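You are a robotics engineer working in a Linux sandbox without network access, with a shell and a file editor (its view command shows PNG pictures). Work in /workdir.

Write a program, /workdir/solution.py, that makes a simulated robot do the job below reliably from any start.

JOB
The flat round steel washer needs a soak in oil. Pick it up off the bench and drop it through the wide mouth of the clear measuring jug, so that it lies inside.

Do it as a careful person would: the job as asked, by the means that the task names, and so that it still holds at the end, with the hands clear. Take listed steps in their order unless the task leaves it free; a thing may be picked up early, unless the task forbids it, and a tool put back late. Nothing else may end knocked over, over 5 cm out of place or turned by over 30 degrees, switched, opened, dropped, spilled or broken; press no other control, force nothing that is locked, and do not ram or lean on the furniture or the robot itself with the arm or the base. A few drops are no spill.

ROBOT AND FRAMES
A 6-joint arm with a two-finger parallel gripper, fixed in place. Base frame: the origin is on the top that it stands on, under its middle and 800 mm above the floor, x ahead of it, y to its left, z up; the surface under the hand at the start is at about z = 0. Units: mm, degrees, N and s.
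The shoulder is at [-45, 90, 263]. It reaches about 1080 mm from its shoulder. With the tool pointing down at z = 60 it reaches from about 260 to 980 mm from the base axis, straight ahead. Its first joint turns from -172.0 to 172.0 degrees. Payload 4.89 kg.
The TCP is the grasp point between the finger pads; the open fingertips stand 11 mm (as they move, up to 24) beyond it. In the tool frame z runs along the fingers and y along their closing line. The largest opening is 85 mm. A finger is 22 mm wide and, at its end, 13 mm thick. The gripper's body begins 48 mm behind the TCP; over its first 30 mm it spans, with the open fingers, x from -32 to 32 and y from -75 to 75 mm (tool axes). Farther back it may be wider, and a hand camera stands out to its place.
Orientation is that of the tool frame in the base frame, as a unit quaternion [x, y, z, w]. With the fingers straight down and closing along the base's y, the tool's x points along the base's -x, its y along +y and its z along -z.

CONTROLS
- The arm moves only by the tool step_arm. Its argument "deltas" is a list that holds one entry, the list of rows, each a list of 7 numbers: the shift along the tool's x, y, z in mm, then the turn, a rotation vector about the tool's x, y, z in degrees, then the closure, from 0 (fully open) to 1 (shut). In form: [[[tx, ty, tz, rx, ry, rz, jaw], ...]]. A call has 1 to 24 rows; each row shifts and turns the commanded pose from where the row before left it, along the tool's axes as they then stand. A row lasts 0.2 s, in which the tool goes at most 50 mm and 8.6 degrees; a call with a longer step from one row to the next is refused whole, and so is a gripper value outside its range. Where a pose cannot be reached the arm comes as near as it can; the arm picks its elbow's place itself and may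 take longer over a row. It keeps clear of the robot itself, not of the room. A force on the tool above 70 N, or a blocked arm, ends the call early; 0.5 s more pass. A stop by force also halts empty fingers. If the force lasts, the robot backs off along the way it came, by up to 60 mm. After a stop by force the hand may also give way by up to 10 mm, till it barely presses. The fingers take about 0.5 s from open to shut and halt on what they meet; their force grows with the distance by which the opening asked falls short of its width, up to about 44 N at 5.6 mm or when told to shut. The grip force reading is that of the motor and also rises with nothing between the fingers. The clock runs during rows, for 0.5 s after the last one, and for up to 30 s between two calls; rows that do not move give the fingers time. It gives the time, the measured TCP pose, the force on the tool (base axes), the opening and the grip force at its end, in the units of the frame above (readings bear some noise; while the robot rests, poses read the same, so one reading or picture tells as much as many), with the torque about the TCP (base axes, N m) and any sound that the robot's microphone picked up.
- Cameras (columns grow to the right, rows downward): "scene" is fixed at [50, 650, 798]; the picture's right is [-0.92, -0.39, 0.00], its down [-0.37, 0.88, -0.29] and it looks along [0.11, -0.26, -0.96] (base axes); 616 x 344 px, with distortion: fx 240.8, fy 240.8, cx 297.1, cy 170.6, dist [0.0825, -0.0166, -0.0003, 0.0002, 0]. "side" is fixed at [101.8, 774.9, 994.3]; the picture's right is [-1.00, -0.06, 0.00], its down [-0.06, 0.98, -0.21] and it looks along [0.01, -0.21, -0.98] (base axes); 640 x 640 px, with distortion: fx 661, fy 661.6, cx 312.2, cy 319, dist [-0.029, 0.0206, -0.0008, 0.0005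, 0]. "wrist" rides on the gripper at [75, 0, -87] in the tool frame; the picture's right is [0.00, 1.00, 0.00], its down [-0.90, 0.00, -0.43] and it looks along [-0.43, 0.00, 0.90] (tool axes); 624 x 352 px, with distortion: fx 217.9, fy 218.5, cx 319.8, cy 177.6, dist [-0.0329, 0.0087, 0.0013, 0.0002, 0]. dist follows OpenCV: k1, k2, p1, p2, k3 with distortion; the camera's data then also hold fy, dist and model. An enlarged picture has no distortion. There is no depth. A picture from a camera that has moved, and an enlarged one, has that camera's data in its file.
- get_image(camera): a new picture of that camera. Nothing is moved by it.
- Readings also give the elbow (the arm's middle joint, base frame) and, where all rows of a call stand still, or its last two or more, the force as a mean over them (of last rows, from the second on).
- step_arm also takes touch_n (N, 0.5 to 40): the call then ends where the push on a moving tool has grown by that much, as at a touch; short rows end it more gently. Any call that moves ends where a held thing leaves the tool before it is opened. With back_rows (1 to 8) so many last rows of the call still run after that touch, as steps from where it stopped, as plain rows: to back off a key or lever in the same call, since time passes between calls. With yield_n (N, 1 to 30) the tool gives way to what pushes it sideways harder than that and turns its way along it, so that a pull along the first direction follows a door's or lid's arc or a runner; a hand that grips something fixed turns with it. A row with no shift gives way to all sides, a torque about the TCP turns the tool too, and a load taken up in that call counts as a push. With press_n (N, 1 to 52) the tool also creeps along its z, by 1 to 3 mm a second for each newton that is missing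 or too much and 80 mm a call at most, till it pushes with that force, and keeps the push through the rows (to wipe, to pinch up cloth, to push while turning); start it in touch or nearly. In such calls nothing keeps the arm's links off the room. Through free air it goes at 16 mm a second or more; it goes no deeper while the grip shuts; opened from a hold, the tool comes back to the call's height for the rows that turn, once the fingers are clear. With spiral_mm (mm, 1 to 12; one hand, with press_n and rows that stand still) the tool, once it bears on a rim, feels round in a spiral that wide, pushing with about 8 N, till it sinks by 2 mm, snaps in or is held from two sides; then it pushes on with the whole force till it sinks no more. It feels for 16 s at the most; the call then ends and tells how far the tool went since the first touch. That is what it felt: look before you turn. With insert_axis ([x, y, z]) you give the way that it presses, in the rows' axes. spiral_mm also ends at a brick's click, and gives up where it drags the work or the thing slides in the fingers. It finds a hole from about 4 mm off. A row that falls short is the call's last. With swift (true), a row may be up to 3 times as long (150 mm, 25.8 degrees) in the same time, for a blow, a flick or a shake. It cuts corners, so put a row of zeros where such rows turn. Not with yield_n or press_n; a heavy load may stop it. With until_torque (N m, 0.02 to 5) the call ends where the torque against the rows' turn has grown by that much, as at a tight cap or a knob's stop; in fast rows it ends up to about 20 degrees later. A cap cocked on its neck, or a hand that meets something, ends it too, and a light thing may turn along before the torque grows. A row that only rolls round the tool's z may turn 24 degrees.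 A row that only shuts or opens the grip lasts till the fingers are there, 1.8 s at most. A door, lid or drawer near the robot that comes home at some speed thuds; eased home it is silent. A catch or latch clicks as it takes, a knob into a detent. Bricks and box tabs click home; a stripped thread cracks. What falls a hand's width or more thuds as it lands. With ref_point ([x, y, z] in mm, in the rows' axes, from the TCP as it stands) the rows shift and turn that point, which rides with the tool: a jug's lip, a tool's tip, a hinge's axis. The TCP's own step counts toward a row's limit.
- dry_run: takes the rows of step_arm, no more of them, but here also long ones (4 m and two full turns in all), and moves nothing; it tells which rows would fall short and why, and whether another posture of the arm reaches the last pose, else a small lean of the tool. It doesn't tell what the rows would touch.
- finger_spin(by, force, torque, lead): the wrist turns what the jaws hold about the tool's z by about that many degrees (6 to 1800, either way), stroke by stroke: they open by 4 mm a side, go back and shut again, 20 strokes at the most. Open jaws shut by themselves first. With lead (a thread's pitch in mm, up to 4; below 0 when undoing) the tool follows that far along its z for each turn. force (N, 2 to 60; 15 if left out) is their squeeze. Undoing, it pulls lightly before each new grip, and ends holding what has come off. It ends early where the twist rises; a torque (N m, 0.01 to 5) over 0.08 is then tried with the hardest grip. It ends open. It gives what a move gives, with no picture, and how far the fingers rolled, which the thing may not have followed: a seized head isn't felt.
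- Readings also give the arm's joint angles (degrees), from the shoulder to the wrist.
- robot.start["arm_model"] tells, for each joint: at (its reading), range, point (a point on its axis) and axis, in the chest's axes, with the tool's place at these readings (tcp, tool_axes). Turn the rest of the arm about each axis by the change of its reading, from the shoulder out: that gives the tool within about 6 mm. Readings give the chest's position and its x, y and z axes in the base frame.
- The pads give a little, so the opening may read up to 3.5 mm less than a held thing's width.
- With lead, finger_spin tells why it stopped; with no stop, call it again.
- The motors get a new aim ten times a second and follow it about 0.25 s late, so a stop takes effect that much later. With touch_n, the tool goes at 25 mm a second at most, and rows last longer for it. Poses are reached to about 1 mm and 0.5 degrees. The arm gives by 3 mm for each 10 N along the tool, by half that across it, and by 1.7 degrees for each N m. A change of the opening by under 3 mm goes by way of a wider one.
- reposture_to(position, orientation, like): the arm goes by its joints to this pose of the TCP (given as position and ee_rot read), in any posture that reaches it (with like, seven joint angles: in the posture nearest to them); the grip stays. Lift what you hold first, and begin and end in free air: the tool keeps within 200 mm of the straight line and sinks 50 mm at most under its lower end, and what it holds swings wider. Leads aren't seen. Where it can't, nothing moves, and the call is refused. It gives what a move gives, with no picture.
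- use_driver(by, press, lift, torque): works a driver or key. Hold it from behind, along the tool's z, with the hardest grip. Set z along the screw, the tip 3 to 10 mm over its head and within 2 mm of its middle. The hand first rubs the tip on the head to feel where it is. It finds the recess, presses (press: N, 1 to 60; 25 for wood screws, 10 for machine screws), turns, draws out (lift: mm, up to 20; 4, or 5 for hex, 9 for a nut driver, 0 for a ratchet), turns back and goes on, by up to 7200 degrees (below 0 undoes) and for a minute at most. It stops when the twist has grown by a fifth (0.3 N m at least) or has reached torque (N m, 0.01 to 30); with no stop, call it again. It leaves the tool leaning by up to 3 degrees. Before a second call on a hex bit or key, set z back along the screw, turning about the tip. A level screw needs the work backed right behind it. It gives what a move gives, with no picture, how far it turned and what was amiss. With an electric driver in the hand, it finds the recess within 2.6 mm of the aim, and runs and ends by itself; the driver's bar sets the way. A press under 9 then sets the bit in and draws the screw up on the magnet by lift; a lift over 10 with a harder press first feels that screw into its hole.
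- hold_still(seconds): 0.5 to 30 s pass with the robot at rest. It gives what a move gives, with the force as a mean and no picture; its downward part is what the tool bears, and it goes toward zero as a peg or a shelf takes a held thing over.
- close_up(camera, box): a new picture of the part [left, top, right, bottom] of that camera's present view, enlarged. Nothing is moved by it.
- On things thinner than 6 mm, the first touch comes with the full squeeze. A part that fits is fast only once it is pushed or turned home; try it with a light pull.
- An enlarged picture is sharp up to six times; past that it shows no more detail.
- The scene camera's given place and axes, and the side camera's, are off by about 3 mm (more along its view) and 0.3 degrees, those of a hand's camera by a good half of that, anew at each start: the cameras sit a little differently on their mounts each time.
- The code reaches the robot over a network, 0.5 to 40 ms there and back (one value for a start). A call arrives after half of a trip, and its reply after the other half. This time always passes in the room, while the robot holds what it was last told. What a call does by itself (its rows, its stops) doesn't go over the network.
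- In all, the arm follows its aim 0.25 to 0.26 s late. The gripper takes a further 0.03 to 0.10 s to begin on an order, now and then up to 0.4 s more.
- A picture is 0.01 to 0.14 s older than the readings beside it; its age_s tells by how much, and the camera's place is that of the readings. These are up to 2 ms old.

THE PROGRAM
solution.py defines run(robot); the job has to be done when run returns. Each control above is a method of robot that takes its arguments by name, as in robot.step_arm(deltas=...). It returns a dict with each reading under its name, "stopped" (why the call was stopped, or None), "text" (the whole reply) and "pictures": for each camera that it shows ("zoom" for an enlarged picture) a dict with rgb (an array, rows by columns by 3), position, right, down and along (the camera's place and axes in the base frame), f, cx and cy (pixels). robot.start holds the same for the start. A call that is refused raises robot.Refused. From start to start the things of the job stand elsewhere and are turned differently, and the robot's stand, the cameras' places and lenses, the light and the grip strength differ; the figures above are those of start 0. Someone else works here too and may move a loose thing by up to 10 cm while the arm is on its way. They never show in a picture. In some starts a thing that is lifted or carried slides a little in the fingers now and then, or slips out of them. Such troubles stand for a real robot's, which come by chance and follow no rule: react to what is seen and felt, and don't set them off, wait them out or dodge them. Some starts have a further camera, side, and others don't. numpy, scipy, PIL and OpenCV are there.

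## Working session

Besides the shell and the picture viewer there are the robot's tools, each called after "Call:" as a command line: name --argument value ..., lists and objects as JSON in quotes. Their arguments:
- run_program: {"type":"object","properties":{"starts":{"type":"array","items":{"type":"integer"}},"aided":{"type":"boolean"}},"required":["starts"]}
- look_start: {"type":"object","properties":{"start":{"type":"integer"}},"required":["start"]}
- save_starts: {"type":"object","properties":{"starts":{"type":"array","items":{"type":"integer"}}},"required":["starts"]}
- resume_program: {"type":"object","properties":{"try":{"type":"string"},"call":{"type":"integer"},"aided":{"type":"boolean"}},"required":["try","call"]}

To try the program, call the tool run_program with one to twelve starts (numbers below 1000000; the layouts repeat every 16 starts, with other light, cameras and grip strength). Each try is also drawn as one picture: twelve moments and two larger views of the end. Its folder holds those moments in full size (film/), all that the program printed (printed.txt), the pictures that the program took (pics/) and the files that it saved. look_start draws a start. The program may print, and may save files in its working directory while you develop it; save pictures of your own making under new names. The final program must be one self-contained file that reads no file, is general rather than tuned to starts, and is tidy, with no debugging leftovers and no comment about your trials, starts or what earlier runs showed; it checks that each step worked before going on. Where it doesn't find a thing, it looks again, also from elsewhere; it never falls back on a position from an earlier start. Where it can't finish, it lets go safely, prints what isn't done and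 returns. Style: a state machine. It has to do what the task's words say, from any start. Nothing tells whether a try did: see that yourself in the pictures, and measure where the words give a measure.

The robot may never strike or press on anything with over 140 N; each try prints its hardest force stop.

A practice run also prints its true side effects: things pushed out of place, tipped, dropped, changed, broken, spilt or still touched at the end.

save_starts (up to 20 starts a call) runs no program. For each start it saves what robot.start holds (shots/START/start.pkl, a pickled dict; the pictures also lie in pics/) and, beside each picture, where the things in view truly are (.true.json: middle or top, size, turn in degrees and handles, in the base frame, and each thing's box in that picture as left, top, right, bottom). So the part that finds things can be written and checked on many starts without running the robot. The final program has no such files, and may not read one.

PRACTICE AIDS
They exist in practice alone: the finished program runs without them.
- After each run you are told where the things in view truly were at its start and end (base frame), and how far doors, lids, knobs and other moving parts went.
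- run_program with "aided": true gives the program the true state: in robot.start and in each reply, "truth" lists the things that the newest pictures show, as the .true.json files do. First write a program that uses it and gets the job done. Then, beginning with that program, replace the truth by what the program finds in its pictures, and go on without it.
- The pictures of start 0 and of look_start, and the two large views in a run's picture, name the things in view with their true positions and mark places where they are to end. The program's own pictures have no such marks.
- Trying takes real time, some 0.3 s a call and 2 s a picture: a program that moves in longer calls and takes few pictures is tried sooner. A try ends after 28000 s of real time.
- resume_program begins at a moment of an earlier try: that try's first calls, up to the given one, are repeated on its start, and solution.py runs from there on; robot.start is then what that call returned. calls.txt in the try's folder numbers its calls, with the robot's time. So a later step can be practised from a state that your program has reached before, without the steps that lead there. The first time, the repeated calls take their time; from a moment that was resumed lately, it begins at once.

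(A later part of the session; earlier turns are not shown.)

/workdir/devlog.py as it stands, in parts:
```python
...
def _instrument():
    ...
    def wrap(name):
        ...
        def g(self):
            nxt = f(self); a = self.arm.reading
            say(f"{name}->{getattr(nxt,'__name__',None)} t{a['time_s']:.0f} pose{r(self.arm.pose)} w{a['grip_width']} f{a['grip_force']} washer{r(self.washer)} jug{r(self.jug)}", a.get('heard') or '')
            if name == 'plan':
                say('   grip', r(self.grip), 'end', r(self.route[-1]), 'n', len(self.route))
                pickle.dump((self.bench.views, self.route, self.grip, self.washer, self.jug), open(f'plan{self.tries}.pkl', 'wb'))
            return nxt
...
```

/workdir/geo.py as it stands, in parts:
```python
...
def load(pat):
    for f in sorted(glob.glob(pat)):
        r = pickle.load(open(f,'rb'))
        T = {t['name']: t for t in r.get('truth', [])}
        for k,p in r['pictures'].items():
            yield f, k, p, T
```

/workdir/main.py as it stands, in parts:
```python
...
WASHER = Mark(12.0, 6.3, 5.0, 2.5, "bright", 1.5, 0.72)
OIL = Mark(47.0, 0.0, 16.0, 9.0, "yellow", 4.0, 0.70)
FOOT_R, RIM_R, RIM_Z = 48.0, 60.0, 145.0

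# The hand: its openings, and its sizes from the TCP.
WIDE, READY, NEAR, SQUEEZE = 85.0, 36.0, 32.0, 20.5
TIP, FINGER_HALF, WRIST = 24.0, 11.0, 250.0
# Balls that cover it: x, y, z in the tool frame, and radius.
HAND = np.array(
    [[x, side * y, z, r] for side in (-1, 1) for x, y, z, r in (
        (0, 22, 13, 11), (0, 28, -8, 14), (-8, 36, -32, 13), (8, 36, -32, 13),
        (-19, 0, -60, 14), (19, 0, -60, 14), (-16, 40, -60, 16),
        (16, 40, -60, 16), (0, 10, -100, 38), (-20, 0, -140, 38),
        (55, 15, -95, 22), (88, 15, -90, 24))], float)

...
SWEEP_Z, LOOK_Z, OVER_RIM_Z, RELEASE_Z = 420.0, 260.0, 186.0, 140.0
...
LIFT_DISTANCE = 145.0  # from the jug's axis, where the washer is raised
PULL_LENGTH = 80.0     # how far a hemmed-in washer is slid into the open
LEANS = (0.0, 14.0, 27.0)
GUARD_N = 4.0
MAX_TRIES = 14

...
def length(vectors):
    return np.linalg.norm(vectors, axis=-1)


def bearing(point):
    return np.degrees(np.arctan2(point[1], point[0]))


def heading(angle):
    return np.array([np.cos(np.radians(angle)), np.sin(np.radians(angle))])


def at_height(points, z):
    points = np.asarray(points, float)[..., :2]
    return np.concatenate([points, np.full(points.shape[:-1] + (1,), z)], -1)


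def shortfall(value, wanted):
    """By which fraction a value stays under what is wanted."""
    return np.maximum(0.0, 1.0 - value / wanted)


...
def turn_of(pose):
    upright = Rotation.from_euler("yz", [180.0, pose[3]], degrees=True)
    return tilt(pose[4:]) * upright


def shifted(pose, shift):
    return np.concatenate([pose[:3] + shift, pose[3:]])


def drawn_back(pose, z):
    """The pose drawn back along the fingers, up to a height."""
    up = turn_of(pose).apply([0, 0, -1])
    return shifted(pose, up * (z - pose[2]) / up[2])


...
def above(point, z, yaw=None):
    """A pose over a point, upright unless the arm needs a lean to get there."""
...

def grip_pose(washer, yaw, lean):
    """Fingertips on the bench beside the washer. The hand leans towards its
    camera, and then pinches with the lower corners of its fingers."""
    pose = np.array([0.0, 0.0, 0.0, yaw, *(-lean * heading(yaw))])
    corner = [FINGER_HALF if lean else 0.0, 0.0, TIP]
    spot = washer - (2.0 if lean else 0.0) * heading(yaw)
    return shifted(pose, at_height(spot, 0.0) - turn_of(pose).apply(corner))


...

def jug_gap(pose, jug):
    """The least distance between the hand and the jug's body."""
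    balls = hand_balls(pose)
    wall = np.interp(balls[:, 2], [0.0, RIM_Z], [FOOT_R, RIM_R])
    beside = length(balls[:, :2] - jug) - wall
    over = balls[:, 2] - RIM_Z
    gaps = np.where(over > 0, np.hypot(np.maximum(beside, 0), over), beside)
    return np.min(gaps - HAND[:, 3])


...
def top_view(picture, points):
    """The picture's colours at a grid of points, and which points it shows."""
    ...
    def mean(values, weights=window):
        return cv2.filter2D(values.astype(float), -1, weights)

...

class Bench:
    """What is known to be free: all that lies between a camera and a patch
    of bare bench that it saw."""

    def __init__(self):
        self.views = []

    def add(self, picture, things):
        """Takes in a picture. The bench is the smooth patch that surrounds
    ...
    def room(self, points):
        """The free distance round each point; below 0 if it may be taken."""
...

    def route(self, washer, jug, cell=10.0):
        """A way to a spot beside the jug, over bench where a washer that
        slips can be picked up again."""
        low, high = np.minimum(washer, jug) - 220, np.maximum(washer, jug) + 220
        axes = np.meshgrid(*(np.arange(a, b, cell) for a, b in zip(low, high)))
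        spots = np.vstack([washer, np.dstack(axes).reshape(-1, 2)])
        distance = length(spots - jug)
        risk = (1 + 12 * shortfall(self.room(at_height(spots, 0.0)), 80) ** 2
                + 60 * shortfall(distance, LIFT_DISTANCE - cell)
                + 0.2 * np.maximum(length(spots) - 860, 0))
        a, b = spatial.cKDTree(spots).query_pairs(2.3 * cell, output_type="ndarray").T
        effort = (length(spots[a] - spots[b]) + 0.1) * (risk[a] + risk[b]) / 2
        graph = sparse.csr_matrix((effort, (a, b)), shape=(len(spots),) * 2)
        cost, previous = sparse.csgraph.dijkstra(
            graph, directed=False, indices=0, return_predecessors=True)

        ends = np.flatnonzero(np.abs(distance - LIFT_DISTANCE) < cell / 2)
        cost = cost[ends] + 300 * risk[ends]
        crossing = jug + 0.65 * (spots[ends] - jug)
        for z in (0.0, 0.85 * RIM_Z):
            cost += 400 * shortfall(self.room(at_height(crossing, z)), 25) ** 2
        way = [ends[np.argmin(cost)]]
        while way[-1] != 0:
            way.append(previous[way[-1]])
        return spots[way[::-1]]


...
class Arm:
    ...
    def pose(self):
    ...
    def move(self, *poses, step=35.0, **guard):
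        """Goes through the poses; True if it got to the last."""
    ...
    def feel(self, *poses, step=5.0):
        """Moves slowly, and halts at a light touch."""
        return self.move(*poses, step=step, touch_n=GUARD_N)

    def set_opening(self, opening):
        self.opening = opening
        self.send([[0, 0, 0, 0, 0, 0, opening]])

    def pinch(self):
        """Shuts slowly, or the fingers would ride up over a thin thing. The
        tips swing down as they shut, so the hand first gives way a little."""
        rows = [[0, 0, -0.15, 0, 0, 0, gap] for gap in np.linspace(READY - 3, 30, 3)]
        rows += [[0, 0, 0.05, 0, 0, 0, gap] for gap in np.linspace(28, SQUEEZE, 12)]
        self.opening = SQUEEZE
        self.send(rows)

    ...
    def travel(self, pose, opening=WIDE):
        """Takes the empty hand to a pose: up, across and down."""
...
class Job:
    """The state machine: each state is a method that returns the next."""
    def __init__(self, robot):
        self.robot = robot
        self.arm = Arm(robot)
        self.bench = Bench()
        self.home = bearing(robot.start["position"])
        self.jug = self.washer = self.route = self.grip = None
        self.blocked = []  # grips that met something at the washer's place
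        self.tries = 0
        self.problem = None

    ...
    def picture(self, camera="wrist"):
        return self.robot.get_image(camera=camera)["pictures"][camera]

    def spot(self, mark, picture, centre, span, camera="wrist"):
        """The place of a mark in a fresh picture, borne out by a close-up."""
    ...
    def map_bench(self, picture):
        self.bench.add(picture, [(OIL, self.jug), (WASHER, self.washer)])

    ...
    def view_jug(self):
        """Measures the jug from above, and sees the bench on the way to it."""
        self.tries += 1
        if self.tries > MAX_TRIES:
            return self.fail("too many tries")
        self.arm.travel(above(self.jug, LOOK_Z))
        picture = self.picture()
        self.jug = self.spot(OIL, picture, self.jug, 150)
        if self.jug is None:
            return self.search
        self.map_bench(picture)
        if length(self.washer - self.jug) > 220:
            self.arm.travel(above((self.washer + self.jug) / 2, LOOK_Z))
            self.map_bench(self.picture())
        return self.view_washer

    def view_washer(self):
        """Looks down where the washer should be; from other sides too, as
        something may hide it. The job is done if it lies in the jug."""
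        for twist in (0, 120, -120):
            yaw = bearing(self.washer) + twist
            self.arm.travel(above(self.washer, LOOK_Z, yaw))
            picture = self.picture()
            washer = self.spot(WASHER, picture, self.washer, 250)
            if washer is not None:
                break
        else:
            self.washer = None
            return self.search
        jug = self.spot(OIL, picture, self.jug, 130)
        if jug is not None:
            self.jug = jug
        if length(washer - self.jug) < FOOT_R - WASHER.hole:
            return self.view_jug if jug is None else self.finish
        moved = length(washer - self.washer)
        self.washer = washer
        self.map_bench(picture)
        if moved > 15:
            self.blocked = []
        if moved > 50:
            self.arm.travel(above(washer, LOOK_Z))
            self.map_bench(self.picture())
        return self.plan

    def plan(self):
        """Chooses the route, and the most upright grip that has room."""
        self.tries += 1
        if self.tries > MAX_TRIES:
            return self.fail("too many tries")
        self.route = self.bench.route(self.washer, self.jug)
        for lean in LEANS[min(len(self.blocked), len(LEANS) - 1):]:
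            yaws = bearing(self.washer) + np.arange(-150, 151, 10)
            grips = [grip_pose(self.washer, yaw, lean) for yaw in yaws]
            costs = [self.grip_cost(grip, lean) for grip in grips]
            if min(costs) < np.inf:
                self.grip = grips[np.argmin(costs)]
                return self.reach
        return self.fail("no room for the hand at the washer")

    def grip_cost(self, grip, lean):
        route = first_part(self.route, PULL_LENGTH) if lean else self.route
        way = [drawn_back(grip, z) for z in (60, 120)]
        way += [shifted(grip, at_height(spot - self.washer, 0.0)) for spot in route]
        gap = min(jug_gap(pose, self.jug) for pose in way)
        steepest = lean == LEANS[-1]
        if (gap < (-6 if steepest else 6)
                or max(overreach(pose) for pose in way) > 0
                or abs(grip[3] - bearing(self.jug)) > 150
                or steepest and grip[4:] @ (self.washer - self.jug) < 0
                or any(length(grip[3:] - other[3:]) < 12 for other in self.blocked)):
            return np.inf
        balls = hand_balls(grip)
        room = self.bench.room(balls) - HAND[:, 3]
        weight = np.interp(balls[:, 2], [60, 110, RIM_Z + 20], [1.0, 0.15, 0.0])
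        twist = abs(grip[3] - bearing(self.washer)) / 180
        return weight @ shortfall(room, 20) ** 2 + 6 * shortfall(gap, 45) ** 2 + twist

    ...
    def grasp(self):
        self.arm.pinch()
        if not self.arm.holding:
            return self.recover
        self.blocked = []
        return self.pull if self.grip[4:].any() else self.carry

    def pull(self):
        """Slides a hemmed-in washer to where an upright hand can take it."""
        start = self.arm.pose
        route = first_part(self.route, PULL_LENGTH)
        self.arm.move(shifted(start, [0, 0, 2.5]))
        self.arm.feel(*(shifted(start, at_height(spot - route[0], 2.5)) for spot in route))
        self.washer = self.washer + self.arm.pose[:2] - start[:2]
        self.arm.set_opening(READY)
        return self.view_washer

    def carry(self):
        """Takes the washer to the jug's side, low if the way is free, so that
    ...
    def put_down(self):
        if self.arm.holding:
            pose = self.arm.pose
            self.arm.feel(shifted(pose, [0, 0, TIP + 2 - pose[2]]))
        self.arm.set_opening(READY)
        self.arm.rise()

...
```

```bash
cd /workdir
cat main.py > solution.py && cat >> solution.py <<'E'
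def run(robot):
    job=Job(robot); arm=job.arm; log=open('log.txt','w')
    def W():
        for i in range(3):
            T={t['name']:t for t in robot.get_image(camera='wrist')['truth']}
            if 'washer' in T: return np.array(T['washer']['centre'][:2])
            arm.move(shifted(arm.pose,[0,0,30]))
    T={t['name']:t for t in robot.start['truth']}
    w=np.array(T['washer']['centre'][:2]); jug=np.array(T['measuring jug']['centre'][:2])
    arm.travel(above(w,LOOK_Z)); arm.travel(above(w,70),READY); robot.hold_still(seconds=3); w=W(); w0=w.copy()
    yaw=bearing(jug-w); yaw=bearing(w)+(yaw-bearing(w)+180)%360-180
    for rep in range(24):
        lean=(14.,27.)[rep%2]; lift=(2.5,1.2,0.)[rep//2%3]
        g=grip_pose(w,yaw,lean); arm.opening=READY
        arm.move(drawn_back(g,60)); arm.feel(shifted(g,[0,0,8])); arm.move(shifted(g,[0,0,-10]),step=1.5,touch_n=3.)
        z0=arm.pose[2]-g[2]; arm.pinch(); r=arm.reading; s=arm.pose
        d=(1 if (w-w0)@heading(yaw)<-15 else -1)*40*heading(yaw)
        if lift: arm.move(shifted(s,[0,0,lift]))
        w1=arm.reading['grip_width']
        ok=arm.feel(shifted(s,[*d,lift])); st=str(arm.reading['stopped'])[18:30]
        arm.set_opening(READY); arm.move(drawn_back(arm.pose,70)); w2=W()
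        print(lean,lift,'%.1f %.1f'%(z0,s[2]-g[2]),r['grip_width'],r['grip_force'],w1,'moved %.0f'%((w2-w)@d/40),st,file=log,flush=True); w=w2
E
```

```text
(no output)
```

Call:
run_program --starts '[21,23]' --aided true

```text
start 21: the program ran to its end; ended at 340 s after 214 calls; force stops 0; side effects: none; picture: runs/016_start21/film.png
truly, at the start (base frame, mm): washer middle [370.0, 524.0, 1.0], turned 47.0 degrees; measuring jug middle [744.0, 539.0, 73.0], turned 89.0 degrees
truly, at the end (base frame, mm): washer middle [315.0, 443.0, 1.0], turned 41.0 degrees; measuring jug middle [744.0, 539.0, 73.0], turned 89.0 degrees; bolt middle [380.0, 327.0, 9.0], turned -135.0 degrees; left bench drawer middle [368.0, 339.0, -125.0], slid to 0.0 (shut 0.0, open 360.0); lid thumb screw middle [422.0, 205.0, 69.0], turned -139.0 degrees; lid thumb screw middle [544.0, 311.0, 69.0], turned -139.0 degrees; electronic module middle [512.0, 225.0, 30.0], turned -139.0 degrees; module lid middle [520.0, 216.0, 70.0], turned -139.0 degrees; lid thumb screw middle [495.0, 120.0, 69.0], turned -139.0 degrees; lid thumb screw middle [618.0, 227.0, 69.0], turned -139.0 degrees
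truly, parts that move: left bench drawer slides from 0 (shut) to 360 (open) mm: 0 at the start, 0 to 0 on the way, 0 at the end

start 23: the program ran to its end; ended at 330 s after 214 calls; force stops 0; side effects: none; picture: runs/016_start23/film.png
truly, at the start (base frame, mm): washer middle [-15.0, 719.0, 1.0], turned 38.0 degrees; measuring jug middle [167.0, 782.0, 73.0], turned -66.0 degrees
truly, at the end (base frame, mm): washer middle [-32.0, 717.0, 1.0], turned 34.0 degrees; measuring jug middle [167.0, 782.0, 73.0], turned -66.0 degrees; bolt middle [-90.0, 500.0, 9.0], turned -90.0 degrees; lid thumb screw middle [215.0, 605.0, 69.0], turned -94.0 degrees; left bench drawer middle [70.0, 500.0, -125.0], slid to 0.0 (shut 0.0, open 360.0); electronic module middle [253.0, 521.0, 30.0], turned -94.0 degrees; lid thumb screw middle [204.0, 443.0, 69.0], turned -94.0 degrees; module lid middle [265.0, 520.0, 70.0], turned -94.0 degrees; lid thumb screw middle [327.0, 597.0, 69.0], turned -94.0 degrees
truly, parts that move: left bench drawer slides from 0 (shut) to 360 (open) mm: 0 at the start, 0 to 0 on the way, 0 at the end
```

```bash
cd /workdir && cp solution.py exp12.py; for d in runs/016_*; do echo $d; sort -k1,2 -s $d/log.txt; done
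```

```text
runs/016_start21
14.0 0.0 -1.1 -0.1 23.8 11.5 23.8 moved 1 the force on
14.0 0.0 -1.1 -0.0 24.1 11.6 24.1 moved 2 the force on
14.0 0.0 -0.9 3.1 10.5 0.0 10.5 moved -1 the force on
14.0 0.0 -1.0 0.1 24.1 12.3 24.1 moved 0 the force on
14.0 1.2 -1.0 -0.0 23.9 12.0 23.9 moved 14 the force on
14.0 1.2 -0.9 -0.2 23.9 11.1 23.9 moved 0 the force on
14.0 1.2 -1.1 0.1 24.1 11.6 24.1 moved 4 the force on
14.0 1.2 -1.0 0.1 23.9 11.6 23.9 moved 5 the force on
14.0 2.5 -0.9 -0.2 24.0 11.7 23.0 moved 4 the force on
14.0 2.5 -0.8 0.1 24.2 11.2 24.2 moved 40 
14.0 2.5 -0.6 0.1 23.9 11.7 19.9 moved 5 the force on
14.0 2.5 -0.9 0.1 24.0 11.2 20.3 moved -1 the force on
27.0 0.0 -0.9 -0.1 21.3 2.8 21.3 moved -4 the force on
27.0 0.0 -0.9 0.1 21.7 1.8 21.7 moved 9 the force on
27.0 0.0 -1.0 0.2 22.1 3.1 22.1 moved -2 the force on
27.0 0.0 -1.0 1.7 21.3 3.5 21.3 moved 1 the held thi
27.0 1.2 -0.8 0.3 21.3 1.0 21.3 moved 9 the force on
27.0 1.2 -0.8 0.2 21.8 10.9 21.8 moved 12 the force on
27.0 1.2 -0.8 0.6 22.3 4.5 22.3 moved 11 the force on
27.0 1.2 -1.1 0.8 21.6 3.6 21.0 moved -4 
27.0 2.5 -1.1 0.1 22.1 5.5 21.0 moved -2 the held thi
27.0 2.5 -1.0 0.0 24.1 11.5 22.1 moved 2 the force on
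27.0 2.5 -1.0 1.0 22.3 2.7 20.4 moved -1 
27.0 2.5 -1.0 0.0 21.6 3.6 21.3 moved -2 the held thi
runs/016_start23
14.0 0.0 -1.0 -0.0 23.0 6.2 23.0 moved 1 the force on
14.0 0.0 -1.0 0.1 23.2 6.7 23.2 moved 0 the force on
14.0 0.0 -0.8 0.1 23.3 6.3 23.3 moved 0 the force on
14.0 0.0 -0.8 -0.0 23.1 5.9 23.1 moved 2 the force on
14.0 1.2 -0.9 -0.1 23.5 7.1 23.5 moved 11 the force on
14.0 1.2 -1.0 0.1 23.5 5.5 23.5 moved 42 
14.0 1.2 -0.8 -0.0 23.2 7.0 23.2 moved 7 the force on
14.0 1.2 -0.9 0.1 23.3 7.6 23.3 moved -0 the force on
14.0 2.5 -0.9 0.1 23.2 7.5 23.2 moved 41 
14.0 2.5 -1.0 0.1 23.3 7.7 23.3 moved 1 the force on
14.0 2.5 -1.1 -0.0 23.1 7.7 23.1 moved 41 
14.0 2.5 -0.9 -0.1 23.1 5.1 23.1 moved 40 
27.0 0.0 -0.6 0.1 23.1 7.5 23.1 moved 0 the force on
27.0 0.0 -1.1 0.1 23.1 7.8 23.1 moved 0 the force on
27.0 0.0 -1.1 0.0 23.2 7.0 23.2 moved 0 the force on
27.0 0.0 -0.7 -0.2 23.1 7.5 23.1 moved 0 the force on
27.0 1.2 -0.7 -0.1 23.5 7.8 23.5 moved 40 
27.0 1.2 -0.9 0.0 23.3 6.9 23.3 moved 40 
27.0 1.2 -0.9 -0.2 23.1 7.4 23.1 moved 40 
27.0 1.2 -1.0 0.0 23.1 7.6 23.1 moved 40 
27.0 2.5 -0.9 0.1 23.1 8.1 23.1 moved 40 
27.0 2.5 -0.9 0.1 23.3 6.9 23.3 moved 22 the held thi
27.0 2.5 -1.1 0.1 23.0 6.9 23.0 moved 41 
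27.0 2.5 -0.9 -0.1 23.3 6.9 23.3 moved 40 
```

```bash
cd /workdir && cat main.py > solution.py && cat >> solution.py <<'E'
def run(robot):
    job=Job(robot); arm=job.arm; log=open('log.txt','w')
    def W(box=None):
        for i in range(3):
            T={t['name']:t for t in (robot.get_image(camera='wrist') if box is None else robot.close_up(camera='wrist',box=box))['truth']}
            if 'washer' in T: return np.array(T['washer']['centre'][:2]),T['washer']['yaw']
            if box: return np.zeros(2),0
            arm.move(shifted(arm.pose,[0,0,30]))
    T={t['name']:t for t in robot.start['truth']}
    w=np.array(T['washer']['centre'][:2]); jug=np.array(T['measuring jug']['centre'][:2])
    arm.travel(above(w,LOOK_Z)); arm.travel(above(w,70),READY); robot.hold_still(seconds=3); w,a=W(); w0=w.copy()
    yaw=bearing(jug-w); yaw=bearing(w)+(yaw-bearing(w)+180)%360-180
    for rep in range(24):
        lean=(27.,14.)[rep//6%2]; off=(-3,-1,1,3,5,7)[rep%6]; lift=3.
        y=yaw+(0,0,15,15)[rep//6]
        g=grip_pose(w-(off-2)*heading(y),y,lean); arm.opening=READY
        arm.move(drawn_back(g,60)); arm.feel(shifted(g,[0,0,8])); arm.move(shifted(g,[0,0,-10]),step=1.5,touch_n=3.)
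        arm.pinch(); r=arm.reading; s=arm.pose
        c=(s[:3]+turn_of(s).apply([11,0,24]))[:2]
        w1,a1=W([269,182,373,241])
        d=(1 if (w-w0)@heading(y)<-15 else -1)*40*heading(y)
        arm.move(shifted(s,[0,0,lift])); g1=arm.reading['grip_width']
        ok=arm.move(shifted(s,[*d,lift]),step=5); st=str(arm.reading['stopped'])[18:30]
        arm.set_opening(READY); arm.move(drawn_back(arm.pose,70)); w2,a2=W()
        print(lean,off,'off %.1f>%.1f'%(-(c-w)@heading(y),-(c-w1)@heading(y)),'ang %.0f>%.0f'%((a-y)%30,(a1-y)%30),r['grip_width'],g1,'moved %.0f'%((w2-w)@d/40),st,file=log,flush=True); w,a=w2,a2
E
```

```text
(no output)
```

Call:
run_program --starts '[21]' --aided true

```text
start 21: the program ran to its end; ended at 354 s after 246 calls; force stops 0; side effects: none; picture: runs/017_start21/film.png
truly, at the start (base frame, mm): washer middle [370.0, 524.0, 1.0], turned 47.0 degrees; measuring jug middle [744.0, 539.0, 73.0], turned 89.0 degrees
truly, at the end (base frame, mm): washer middle [313.0, 479.0, 1.0], turned 37.0 degrees; measuring jug middle [744.0, 539.0, 73.0], turned 89.0 degrees; bolt middle [380.0, 327.0, 9.0], turned -135.0 degrees; left bench drawer middle [368.0, 339.0, -125.0], slid to 0.0 (shut 0.0, open 360.0); lid thumb screw middle [544.0, 311.0, 69.0], turned -139.0 degrees; lid thumb screw middle [422.0, 205.0, 69.0], turned -139.0 degrees; electronic module middle [512.0, 225.0, 30.0], turned -139.0 degrees; module lid middle [520.0, 216.0, 70.0], turned -139.0 degrees; lid thumb screw middle [618.0, 227.0, 69.0], turned -139.0 degrees; lid thumb screw middle [495.0, 120.0, 69.0], turned -139.0 degrees
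truly, parts that move: left bench drawer slides from 0 (shut) to 360 (open) mm: 0 at the start, 0 to 0 on the way, 0 at the end
```

```bash
cd /workdir && cp solution.py exp13.py; cat runs/017_*/log.txt; python3 - <<'E'
import glob,cv2,numpy as np
fs=sorted(glob.glob('runs/017_start21/pics/*zoom*.png'))[:12]
ims=[cv2.resize(cv2.imread(f),None,fx=.5,fy=.5,interpolation=cv2.INTER_AREA)[:,50:260] for f in fs]
cv2.imwrite('v/a.png',np.vstack([np.hstack(ims[:6]),np.hstack(ims[6:])]))
E
```

```text
27.0 -3 off -4.6>-5.5 ang 10>30 21.5 21.5 moved 41 
27.0 -1 off -0.3>-0.3 ang 30>30 24.0 24.0 moved 41 
27.0 1 off 0.2>0.2 ang 30>29 24.0 24.0 moved 40 
27.0 3 off 3.1>4.1 ang 29>29 21.9 20.7 moved 11 the held thi
27.0 5 off 5.9>5.8 ang 29>30 20.9 19.8 moved 4 
27.0 7 off 7.8>7.8 ang 30>30 21.5 21.2 moved 3 
14.0 -3 off -2.7>-2.6 ang 1>30 22.3 22.3 moved 38 
14.0 -1 off -0.6>-0.6 ang 30>30 24.1 24.1 moved 39 
14.0 1 off 1.3>1.3 ang 30>30 24.1 24.1 moved 42 
14.0 3 off 3.7>3.6 ang 30>30 23.5 19.4 moved 0 
14.0 5 off 4.2>6.3 ang 29>29 20.5 20.5 moved -2 
14.0 7 off 6.5>7.6 ang 29>29 20.6 20.0 moved -1 the held thi
27.0 -3 off -2.2>-2.2 ang 15>15 23.1 23.1 moved 40 
27.0 -1 off -2.0>-0.7 ang 15>14 23.1 23.1 moved 40 
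27.0 1 off 1.0>0.5 ang 14>14 23.3 23.3 moved 39 
27.0 3 off 3.7>3.7 ang 14>15 23.2 23.2 moved 40 
27.0 5 off 6.3>6.3 ang 15>15 21.9 21.9 moved 40 
27.0 7 off 6.3>7.2 ang 14>14 21.3 20.8 moved 8 
14.0 -3 off -3.7>-3.1 ang 14>14 23.5 23.5 moved 39 
14.0 -1 off -1.3>-1.3 ang 14>14 22.9 22.9 moved 40 
14.0 1 off 1.6>2.4 ang 14>14 23.2 23.2 moved 40 
14.0 3 off 3.4>3.4 ang 14>14 22.8 22.8 moved 42 
14.0 5 off 5.0>5.0 ang 14>14 22.8 22.8 moved 39 
14.0 7 off 7.1>7.1 ang 14>15 22.7 22.7 moved 41 
```

View /workdir/v/a.png

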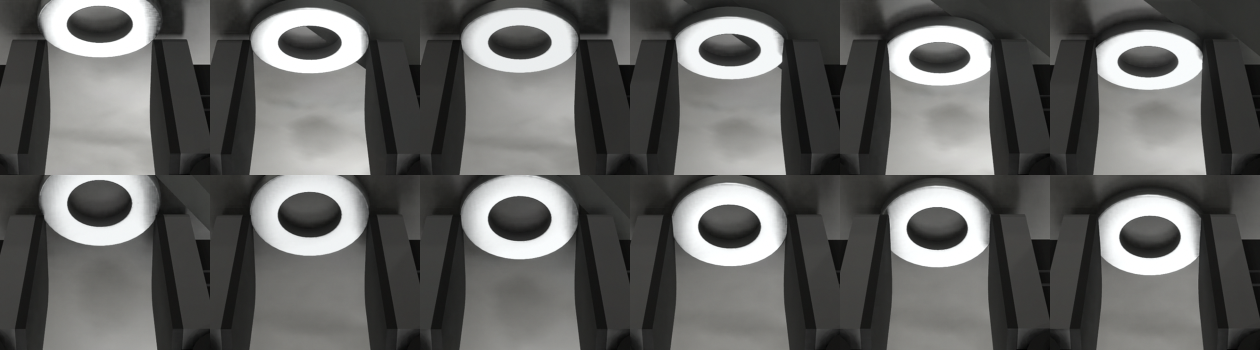

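```bash
cd /workdir
cat > hd.py <<'E'
import pickle,glob,json,numpy as np,cv2, main as m
def data():
    for d in sorted(glob.glob('runs/013_*')+glob.glob('runs/014_*'),key=lambda d:int(d.split('start')[1])):
        s=int(d.split('start')[1])%16
        T={t['name']:t for t in json.load(open(f'shots/{s}/pics/000_side.true.json'))['things']}
        views,route,grip,w,j=pickle.load(open(sorted(glob.glob(d+'/plan*.pkl'))[0],'rb'))
        yield d,[v[0] for v in views],j,T['measuring jug']['yaw']
if __name__=='__main__':
    ims=[]
    for d,P,j,yaw in data():
        a=np.arange(-125,125,1.); X,Y=np.meshgrid(a,-a); h=m.heading(yaw)
        G=j+X[...,None]*h+Y[...,None]*np.array([-h[1],h[0]])
        v,s=m.top_view(P[0],m.at_height(G,135)); v=np.clip((v-np.median(v))*2.2+128,0,255).astype(np.uint8)[40:-40].copy()
        cv2.putText(v,d[-2:]+' %d'%((yaw-m.bearing(j)+180)%360-180),(2,12),0,.45,(255,0,0),1); ims.append(v)
    cv2.imwrite('v/a.png',np.vstack([np.hstack(ims[i:i+4]) for i in range(0,16,4)])[:,:,::-1])
E
python3 hd.py
```

```text
(no output)
```

View /workdir/v/a.png

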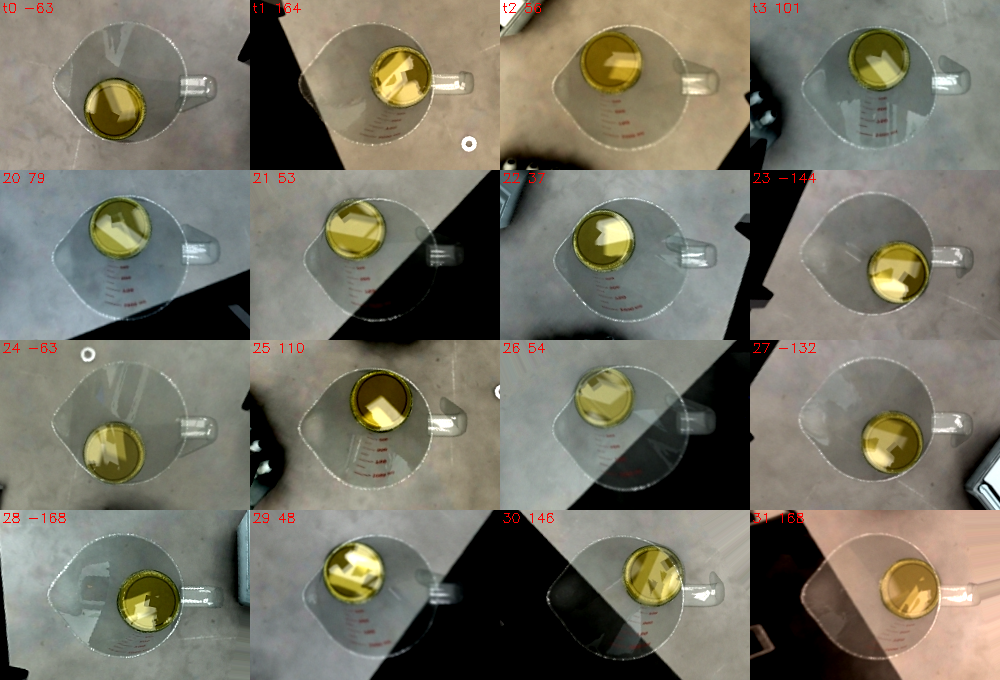

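```bash
cd /workdir && cat > t4.py <<'E'
from hd import *
from scipy import ndimage
def handle(p,j,z=135):
    ang=np.arange(0,360,1.); rr=np.arange(68,93,1.5)
    G=j+rr[None,:,None]*m.heading(ang).T[:,None,:]
    v,s=m.top_view(p,m.at_height(G,z)); g=v.mean(2)
    bar=ndimage.white_tophat(g,size=(19,1),mode='wrap')+.5*ndimage.black_tophat(g,size=(19,1),mode='wrap')
    bar=ndimage.uniform_filter1d(bar,13,axis=0,mode='wrap')/(np.median(g)+20)
    sc=np.percentile(bar,20,axis=1)
    i=np.argmax(sc); o=sc[np.abs((ang-ang[i]+180)%360-180)>25]
    return ang[i],sc[i],o.max()
for d,P,j,yaw in data():
    out=[]
    for p in P:
        a,s,o=handle(p,j); out.append('%4.0f %.3f/%.3f (%3.0f)'%((a-yaw+180)%360-180,s,o,m.length(p['position'][:2]-j)))
    print(d[-2:],*out[:3])
E
python3 t4.py
```

```text
t0   -1 0.063/0.019 ( 71)   -3 0.058/0.047 (206) -152 0.715/0.200 (336)
t1    0 0.118/0.020 ( 74) -159 0.268/0.149 (194)
t2    3 0.047/0.014 ( 73) -158 0.100/0.083 (238) -169 0.172/0.096 (404)
t3    5 0.065/0.016 ( 70)   93 0.137/0.125 (257)   21 0.351/0.140 (440)
20   -6 0.067/0.014 ( 75)    4 0.266/0.094 (245) -101 0.222/0.152 (410)
21    1 0.102/0.020 ( 88)  -59 0.344/0.134 (247)  -48 0.433/0.110 (422)
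22    0 0.064/0.025 ( 73) -131 0.216/0.175 (163)  -96 0.306/0.248 (285)
23   -2 0.068/0.019 ( 78)   -4 0.115/0.068 (238)  135 0.149/0.089 (193)
24   -2 0.078/0.021 ( 80)    1 0.048/0.035 (110)
25    3 0.048/0.016 ( 72)  159 0.235/0.124 (223)
26    2 0.103/0.026 ( 89) -105 0.649/0.204 (327)  -55 0.325/0.291 (574)
27    2 0.092/0.021 ( 69)    1 0.141/0.053 (216)   -1 0.104/0.041 (366)
28   -1 0.101/0.035 ( 66)  -21 0.174/0.152 (305) -139 0.601/0.222 (525)
29    2 0.122/0.017 ( 82)  -77 0.280/0.183 (236)
30    1 0.125/0.020 ( 90)    1 0.526/0.313 (272) -171 0.482/0.187 (467)
31    0 0.195/0.051 ( 85)    1 0.297/0.040 (274)   -1 0.198/0.150 (471)
```

```bash
cd /workdir
cat main.py > solution.py && cat >> solution.py <<'E'
def run(robot):
    job=Job(robot); arm=job.arm; log=open('log.txt','w')
    def J(r):
        j={t['name']:t for t in r['truth']}['measuring jug']
        return np.array(j['centre'][:2])-14*heading(j['yaw'])
    j=J(robot.start); u=heading(197)
    arm.travel(above(j+150*u,LOOK_Z)); robot.get_image(camera='wrist')
    for lean,z,off in [(0,27,o) for o in(0,-20,-40,-60,-90,20,40,60,90,120,150)]+[(0,59,0),(0,59,45),(0,59,90),(0,100,0),(14,29,0),(14,29,30),(27,30,0),(27,30,30)]:
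        yaw=17+off
        def P(d):
            g=grip_pose(j+d*u,yaw,lean); g[2]=z; return g
        d=max(d for d in range(40,220) if jug_gap(P(d),j)<0); dm=d; d+=22
        arm.travel(drawn_back(P(d),OVER_RIM_Z),READY); arm.move(P(d),step=12)
        while d>50:
            j2=J(arm.reading)
            if length(j2-j)>1.3: break
            d-=2.5; arm.move(P(d))
        print(lean,z,off,'model',dm,'real %.0f'%(d+length(j2-j)),file=log,flush=True)
        arm.move(P(d+15)); j=J(arm.reading)
E
```

```text
(no output)
```

Call:
run_program --starts '[6]' --aided true

```text
start 6: the program ran to its end; ended at 276 s after 241 calls; force stops 0; side effects: jug was pushed out of place; picture: runs/018_start6/film.png
truly, at the start (base frame, mm): washer middle [30.0, 850.0, 1.0], turned 91.0 degrees; measuring jug middle [305.0, 821.0, 73.0], turned 107.0 degrees
truly, at the end (base frame, mm): washer middle [30.0, 850.0, 1.0], turned 91.0 degrees; measuring jug middle [359.0, 838.0, 73.0], turned 112.0 degrees; lid thumb screw middle [215.0, 655.0, 69.0], turned -94.0 degrees; lid thumb screw middle [327.0, 647.0, 69.0], turned -94.0 degrees; lid thumb screw middle [466.0, 896.0, 69.0], turned -66.0 degrees; electronic module middle [253.0, 571.0, 30.0], turned -94.0 degrees; module lid middle [265.0, 570.0, 70.0], turned -94.0 degrees; electronic module middle [539.0, 840.0, 30.0], turned -66.0 degrees; module lid middle [550.0, 845.0, 70.0], turned -66.0 degrees; bolt middle [40.0, 604.0, 9.0], turned -90.0 degrees; lid thumb screw middle [204.0, 493.0, 69.0], turned -94.0 degrees; lid thumb screw middle [315.0, 485.0, 69.0], turned -94.0 degrees; lid thumb screw middle [568.0, 942.0, 69.0], turned -66.0 degrees; left bench drawer middle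 [70.0, 550.0, -125.0], slid to 0.0 (shut 0.0, open 360.0); ink pad middle [510.0, 485.0, 8.0], turned -90.0 degrees
truly, parts that move: left bench drawer slides from 0 (shut) to 360 (open) mm: 0 at the start, 0 to 0 on the way, 0 at the end
```

```bash
cd /workdir && cp solution.py exp14.py; cat runs/018_*/log.txt
```

```text
0 27 0 model 110 real 115
0 27 -20 model 109 real 115
0 27 -40 model 106 real 114
0 27 -60 model 113 real 117
0 27 -90 model 109 real 115
0 27 20 model 109 real 114
0 27 40 model 106 real 114
0 27 60 model 113 real 117
0 27 90 model 109 real 111
0 27 120 model 113 real 112
0 27 150 model 159 real 135
0 59 0 model 94 real 113
0 59 45 model 111 real 101
0 59 90 model 112 real 111
0 100 0 model 70 real 76
14 29 0 model 77 real 91
14 29 30 model 86 real 96
27 30 0 model 59 real 65
27 30 30 model 71 real 77
```

```bash
cd /workdir
python3 - <<'E'
s=open('main.py').read()
def rep(a,b):
    global s
    assert s.count(a)==1,(s.count(a),a)
    s=s.replace(a,b)
rep('''FOOT_R, RIM_R, RIM_Z = 48.0, 60.0, 145.0
''','''FOOT_R, RIM_R, RIM_Z = 48.0, 60.0, 145.0
HANDLE_R, HANDLE_Z = 92.0, 135.0
# Balls that cover the jug's spout and handle: distance from its axis towards
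# the handle, height, and radius.
JUG_PARTS = np.array([[-60, 135, 13], [75, HANDLE_Z, 12]]
                     + [[HANDLE_R, z, 12] for z in range(40, 140, 15)], float)
''')
rep('''        (-19, 0, -60, 14), (19, 0, -60, 14), (-16, 40, -60, 16),
        (16, 40, -60, 16), (0, 10, -100, 38), (-20, 0, -140, 38),
        (55, 15, -95, 22), (88, 15, -90, 24))], float)''','''        (-19, 0, -60, 14), (19, 0, -60, 14), (-16, 36, -60, 16),
        (16, 36, -60, 16), (0, 16, -105, 38), (0, 0, -150, 45),
        (-36, 14, -88, 17), (-36, 14, -116, 17), (55, 12, -95, 22),
        (82, 12, -90, 22))], float)''')
rep('LEANS = (0.0, 14.0, 27.0)\n','''LEANS = (0.0, 16.0, 30.0)
CORNER_AIMS = (1.5, 3.5, -0.5)  # a leaning pinch, past the washer's middle
''')
rep('MAX_TRIES = 14','MAX_TRIES = 25')
rep('''def grip_pose(washer, yaw, lean):''','''def grip_pose(washer, yaw, lean, aim):''')
rep('washer - (2.0 if lean else 0.0) * heading(yaw)','washer + (aim if lean else 0.0) * heading(yaw)')
rep('''def jug_gap(pose, jug):
    """The least distance between the hand and the jug's body."""''','''def jug_gap(pose, jug, handle):
    """The least distance between the hand and the jug."""''')
rep('''    return np.min(gaps - HAND[:, 3])
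''','''    parts = np.column_stack([jug + JUG_PARTS[:, :1] * handle, JUG_PARTS[:, 1]])
    to_parts = spatial.distance.cdist(balls, parts) - JUG_PARTS[:, 2]
    return np.min(np.minimum(gaps, to_parts.min(axis=1)) - HAND[:, 3])
''')
rep('''class Bench:''','''def find_handle(picture, jug):
    """The way in which the jug's handle points: from above it is a bar that
    stands out from the rim."""
    ways = heading(np.arange(360)).T
    radii = np.arange(RIM_R + 8, HANDLE_R + 1, 1.5)
    view, _ = top_view(picture, at_height(jug + radii[:, None] * ways[:, None], HANDLE_Z))
    shade = view.mean(axis=2)
    bars = (ndimage.white_tophat(shade, (19, 1), mode="wrap")
            + ndimage.black_tophat(shade, (19, 1), mode="wrap") / 2)
    bars = ndimage.uniform_filter1d(bars, 13, axis=0, mode="wrap")
    return ways[np.argmax(np.percentile(bars, 20, axis=1))]


class Bench:''')
rep('def route(self, washer, jug, cell=10.0):','def route(self, washer, jug, handle, cell=10.0):')
rep('''                + 60 * shortfall(distance, LIFT_DISTANCE - cell)
''','''                + 60 * shortfall(distance, LIFT_DISTANCE - cell)
                + 40 * shortfall(length(spots - jug - HANDLE_R * handle), 85)
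''')
rep('''        cost = cost[ends] + 300 * risk[ends]
        crossing = jug + 0.65 * (spots[ends] - jug)
        for z in (0.0, 0.85 * RIM_Z):
            cost += 400 * shortfall(self.room(at_height(crossing, z)), 25) ** 2
''','''        sides = (spots[ends] - jug) / LIFT_DISTANCE
        near_wall = self.room(at_height(jug + (FOOT_R + 50) * sides, 0.0))
        cost = (cost[ends] + 300 * risk[ends] + 500 * shortfall(near_wall, 40) ** 2
                + 500 * shortfall(length(sides - handle), 1.1))
''')
rep('self.jug = self.washer = self.route = self.grip = None','self.jug = self.handle = self.washer = self.route = self.grip = None')
rep('''        self.tries = 0
''','''        self.tries = self.pulls = 0
''')
rep('''        picture = self.picture()
        self.jug = self.spot(OIL, picture, self.jug, 150)
        if self.jug is None:
            return self.search
        self.map_bench(picture)
''','''        picture, expected = self.picture(), self.jug
        self.jug = self.spot(OIL, picture, expected, 150)
        if self.jug is None:
            return self.search
        if length(self.jug - expected) > 35:
            return self.view_jug
        self.handle = find_handle(picture, self.jug)
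        self.map_bench(picture)
''')
rep('''        jug = self.spot(OIL, picture, self.jug, 130)
        if jug is not None:
            self.jug = jug
        if length(washer - self.jug) < FOOT_R - WASHER.hole:
            return self.view_jug if jug is None else self.finish
        moved = length(washer - self.washer)
        self.washer = washer
        self.map_bench(picture)
''','''        moved = length(washer - self.washer)
        self.washer = washer
        jug = self.spot(OIL, picture, self.jug, 130)
        if jug is not None and length(washer - jug) < FOOT_R - WASHER.hole:
            return self.finish
        if jug is not None and length(jug - self.jug) > 12:
            self.jug = jug
            return self.view_jug
        self.map_bench(picture)
''')
rep('self.bench.route(self.washer, self.jug)','self.bench.route(self.washer, self.jug, self.handle)')
rep('''        for lean in LEANS[min(len(self.blocked), len(LEANS) - 1):]:
            yaws = bearing(self.washer) + np.arange(-150, 151, 10)
            grips = [grip_pose(self.washer, yaw, lean) for yaw in yaws]''','''        yaws = bearing(self.washer) + np.arange(-150, 151, 10)
        aim = CORNER_AIMS[self.pulls % len(CORNER_AIMS)]
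        for lean in LEANS[min(len(self.blocked), len(LEANS) - 1):]:
            grips = [grip_pose(self.washer, yaw, lean, aim) for yaw in yaws]''')
rep('jug_gap(pose, self.jug) for','jug_gap(pose, self.jug, self.handle) for')
rep('gap < (-6 if steepest else 6)','gap < (-10 if steepest else 6)')
rep('''        self.arm.pinch()
        if not self.arm.holding:
            return self.recover
        self.blocked = []
        return self.pull if self.grip[4:].any() else self.carry
''','''        leaning = self.grip[4:].any()
        self.pulls = self.pulls + 1 if leaning else 0
        self.arm.pinch()
        if not self.arm.holding:
            return self.recover
        return self.pull if leaning else self.carry
''')
rep('''        self.arm.move(shifted(start, [0, 0, 2.5]))
        self.arm.feel(*(shifted(start, at_height(spot - route[0], 2.5)) for spot in route))
        self.washer = self.washer + self.arm.pose[:2] - start[:2]
        self.arm.set_opening(READY)
''','''        self.arm.move(shifted(start, [0, 0, 4]))
        self.arm.feel(*(shifted(start, at_height(spot - route[0], 4)) for spot in route))
        if self.arm.holding:
            self.washer = self.washer + self.arm.pose[:2] - start[:2]
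            self.blocked = []
        self.arm.set_opening(READY)
''')
rep('''        self.arm.set_opening(READY)
        if self.arm.pose[2] > self.grip[2] + 5:
            self.washer = self.arm.pose[:2]
''','''        self.arm.set_opening(READY)
        if length(self.arm.pose[:2] - self.grip[:2]) > 15:
            self.washer, self.blocked = self.arm.pose[:2], []
''')
open('main.py','w').write(s)
E
python3 - <<'E'
import main as m, numpy as np
u=m.heading(197); j=np.zeros(2); out=[]
for lean,z,off,real in [(0,27,0,115),(0,27,-20,115),(0,27,-40,114),(0,27,-60,117),(0,27,90,113),(0,27,120,112),(0,27,150,135),(0,59,0,113),(0,59,45,101),(0,59,90,111),(0,100,0,76),(14,29,0,91),(14,29,30,96),(27,30,0,65),(27,30,30,77)]:
    def P(d):
        g=m.grip_pose(j+d*u,17+off,lean,-2); g[2]=z; return g
    out.append((real,max(d for d in range(40,220) if m.jug_gap(P(d),j,m.heading(107))<0)+1))
print(out)
for d in [60,70,80,90,100,110,120,130]:
    print(d,[round(max(m.jug_gap(m.grip_pose(np.array([d,0.]),y,l,1.5),np.zeros(2),m.heading(90)) for y in range(0,360,10))) for l in m.LEANS])
E
sed -i 's/self.washer, self.jug), open/self.washer, self.jug), open/' devlog.py
cat > torture.py <<'E'


# ---- stress harness (development only): never finish, carry the washer back out and go again
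def _torture():
    tl = open('events.txt', 'w'); n = [0]; orig = {k: getattr(Job, k) for k in ('recover', 'finish', 'search', 'run')}
    def truth(self):
        for c in self.robot.start['pictures']:
            T = {t['name']: t for t in self.robot.get_image(camera=c)['truth']}
            if 'washer' in T: return T['washer']['centre'], T['washer']['tilt']
    def drop(self):
        arm, yaw = self.arm, self.grip[3]; beside = arm.pose; n[0] += 1; self.tries = 0
        near = above(self.jug + (beside[:2] - self.jug) * 72 / length(beside[:2] - self.jug), OVER_RIM_Z, yaw)
        if n[0] > ROUNDS: return real_drop(self)
        for i in range(12):
            arm.feel(near if i % 2 == 0 else beside)
            if not arm.holding: return self.recover
        self.put_down(); self.washer = arm.pose[:2]
        return self.view_washer if n[0] > 1 or LOSSES[0] else real_drop_now(self)
    def real_drop_now(self):
        n[0] = ROUNDS; return self.view_washer
    LOSSES = [0]
    def recover(self):
        p = self.arm.pose; LOSSES[0] += 1
        nxt = orig['recover'](self)
        if p[2] > 70:
            self.robot.hold_still(seconds=1); t = truth(self)
            if t: print('z%.0f d%.0f ->d%.0f off%.0f z%.0f tilt%s' % (p[2], length(p[:2] - self.jug), length(t[0][:2] - self.jug), length(t[0][:2] - p[:2]), t[0][2], t[1]), file=tl, flush=True)
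            else: print('z%.0f unseen' % p[2], file=tl, flush=True)
        return nxt
    real_drop = Job.drop; drop.__name__ = 'drop'; recover.__name__ = 'recover'
    Job.drop, Job.recover = drop, recover
ROUNDS = 8
_torture()
E
cat main.py torture.py devlog.py > solution.py
```

```text
[(115, 112), (115, 116), (114, 113), (117, 111), (113, 113), (112, 111), (135, 151), (113, 112), (101, 111), (111, 109), (76, 71), (91, 91), (96, 97), (65, 64), (77, 72)]
60 [-48, -29, -1]
70 [-38, -19, 8]
80 [-28, -9, 17]
90 [-18, 1, 27]
100 [-8, 10, 37]
110 [2, 20, 47]
120 [12, 30, 56]
130 [21, 40, 66]
```

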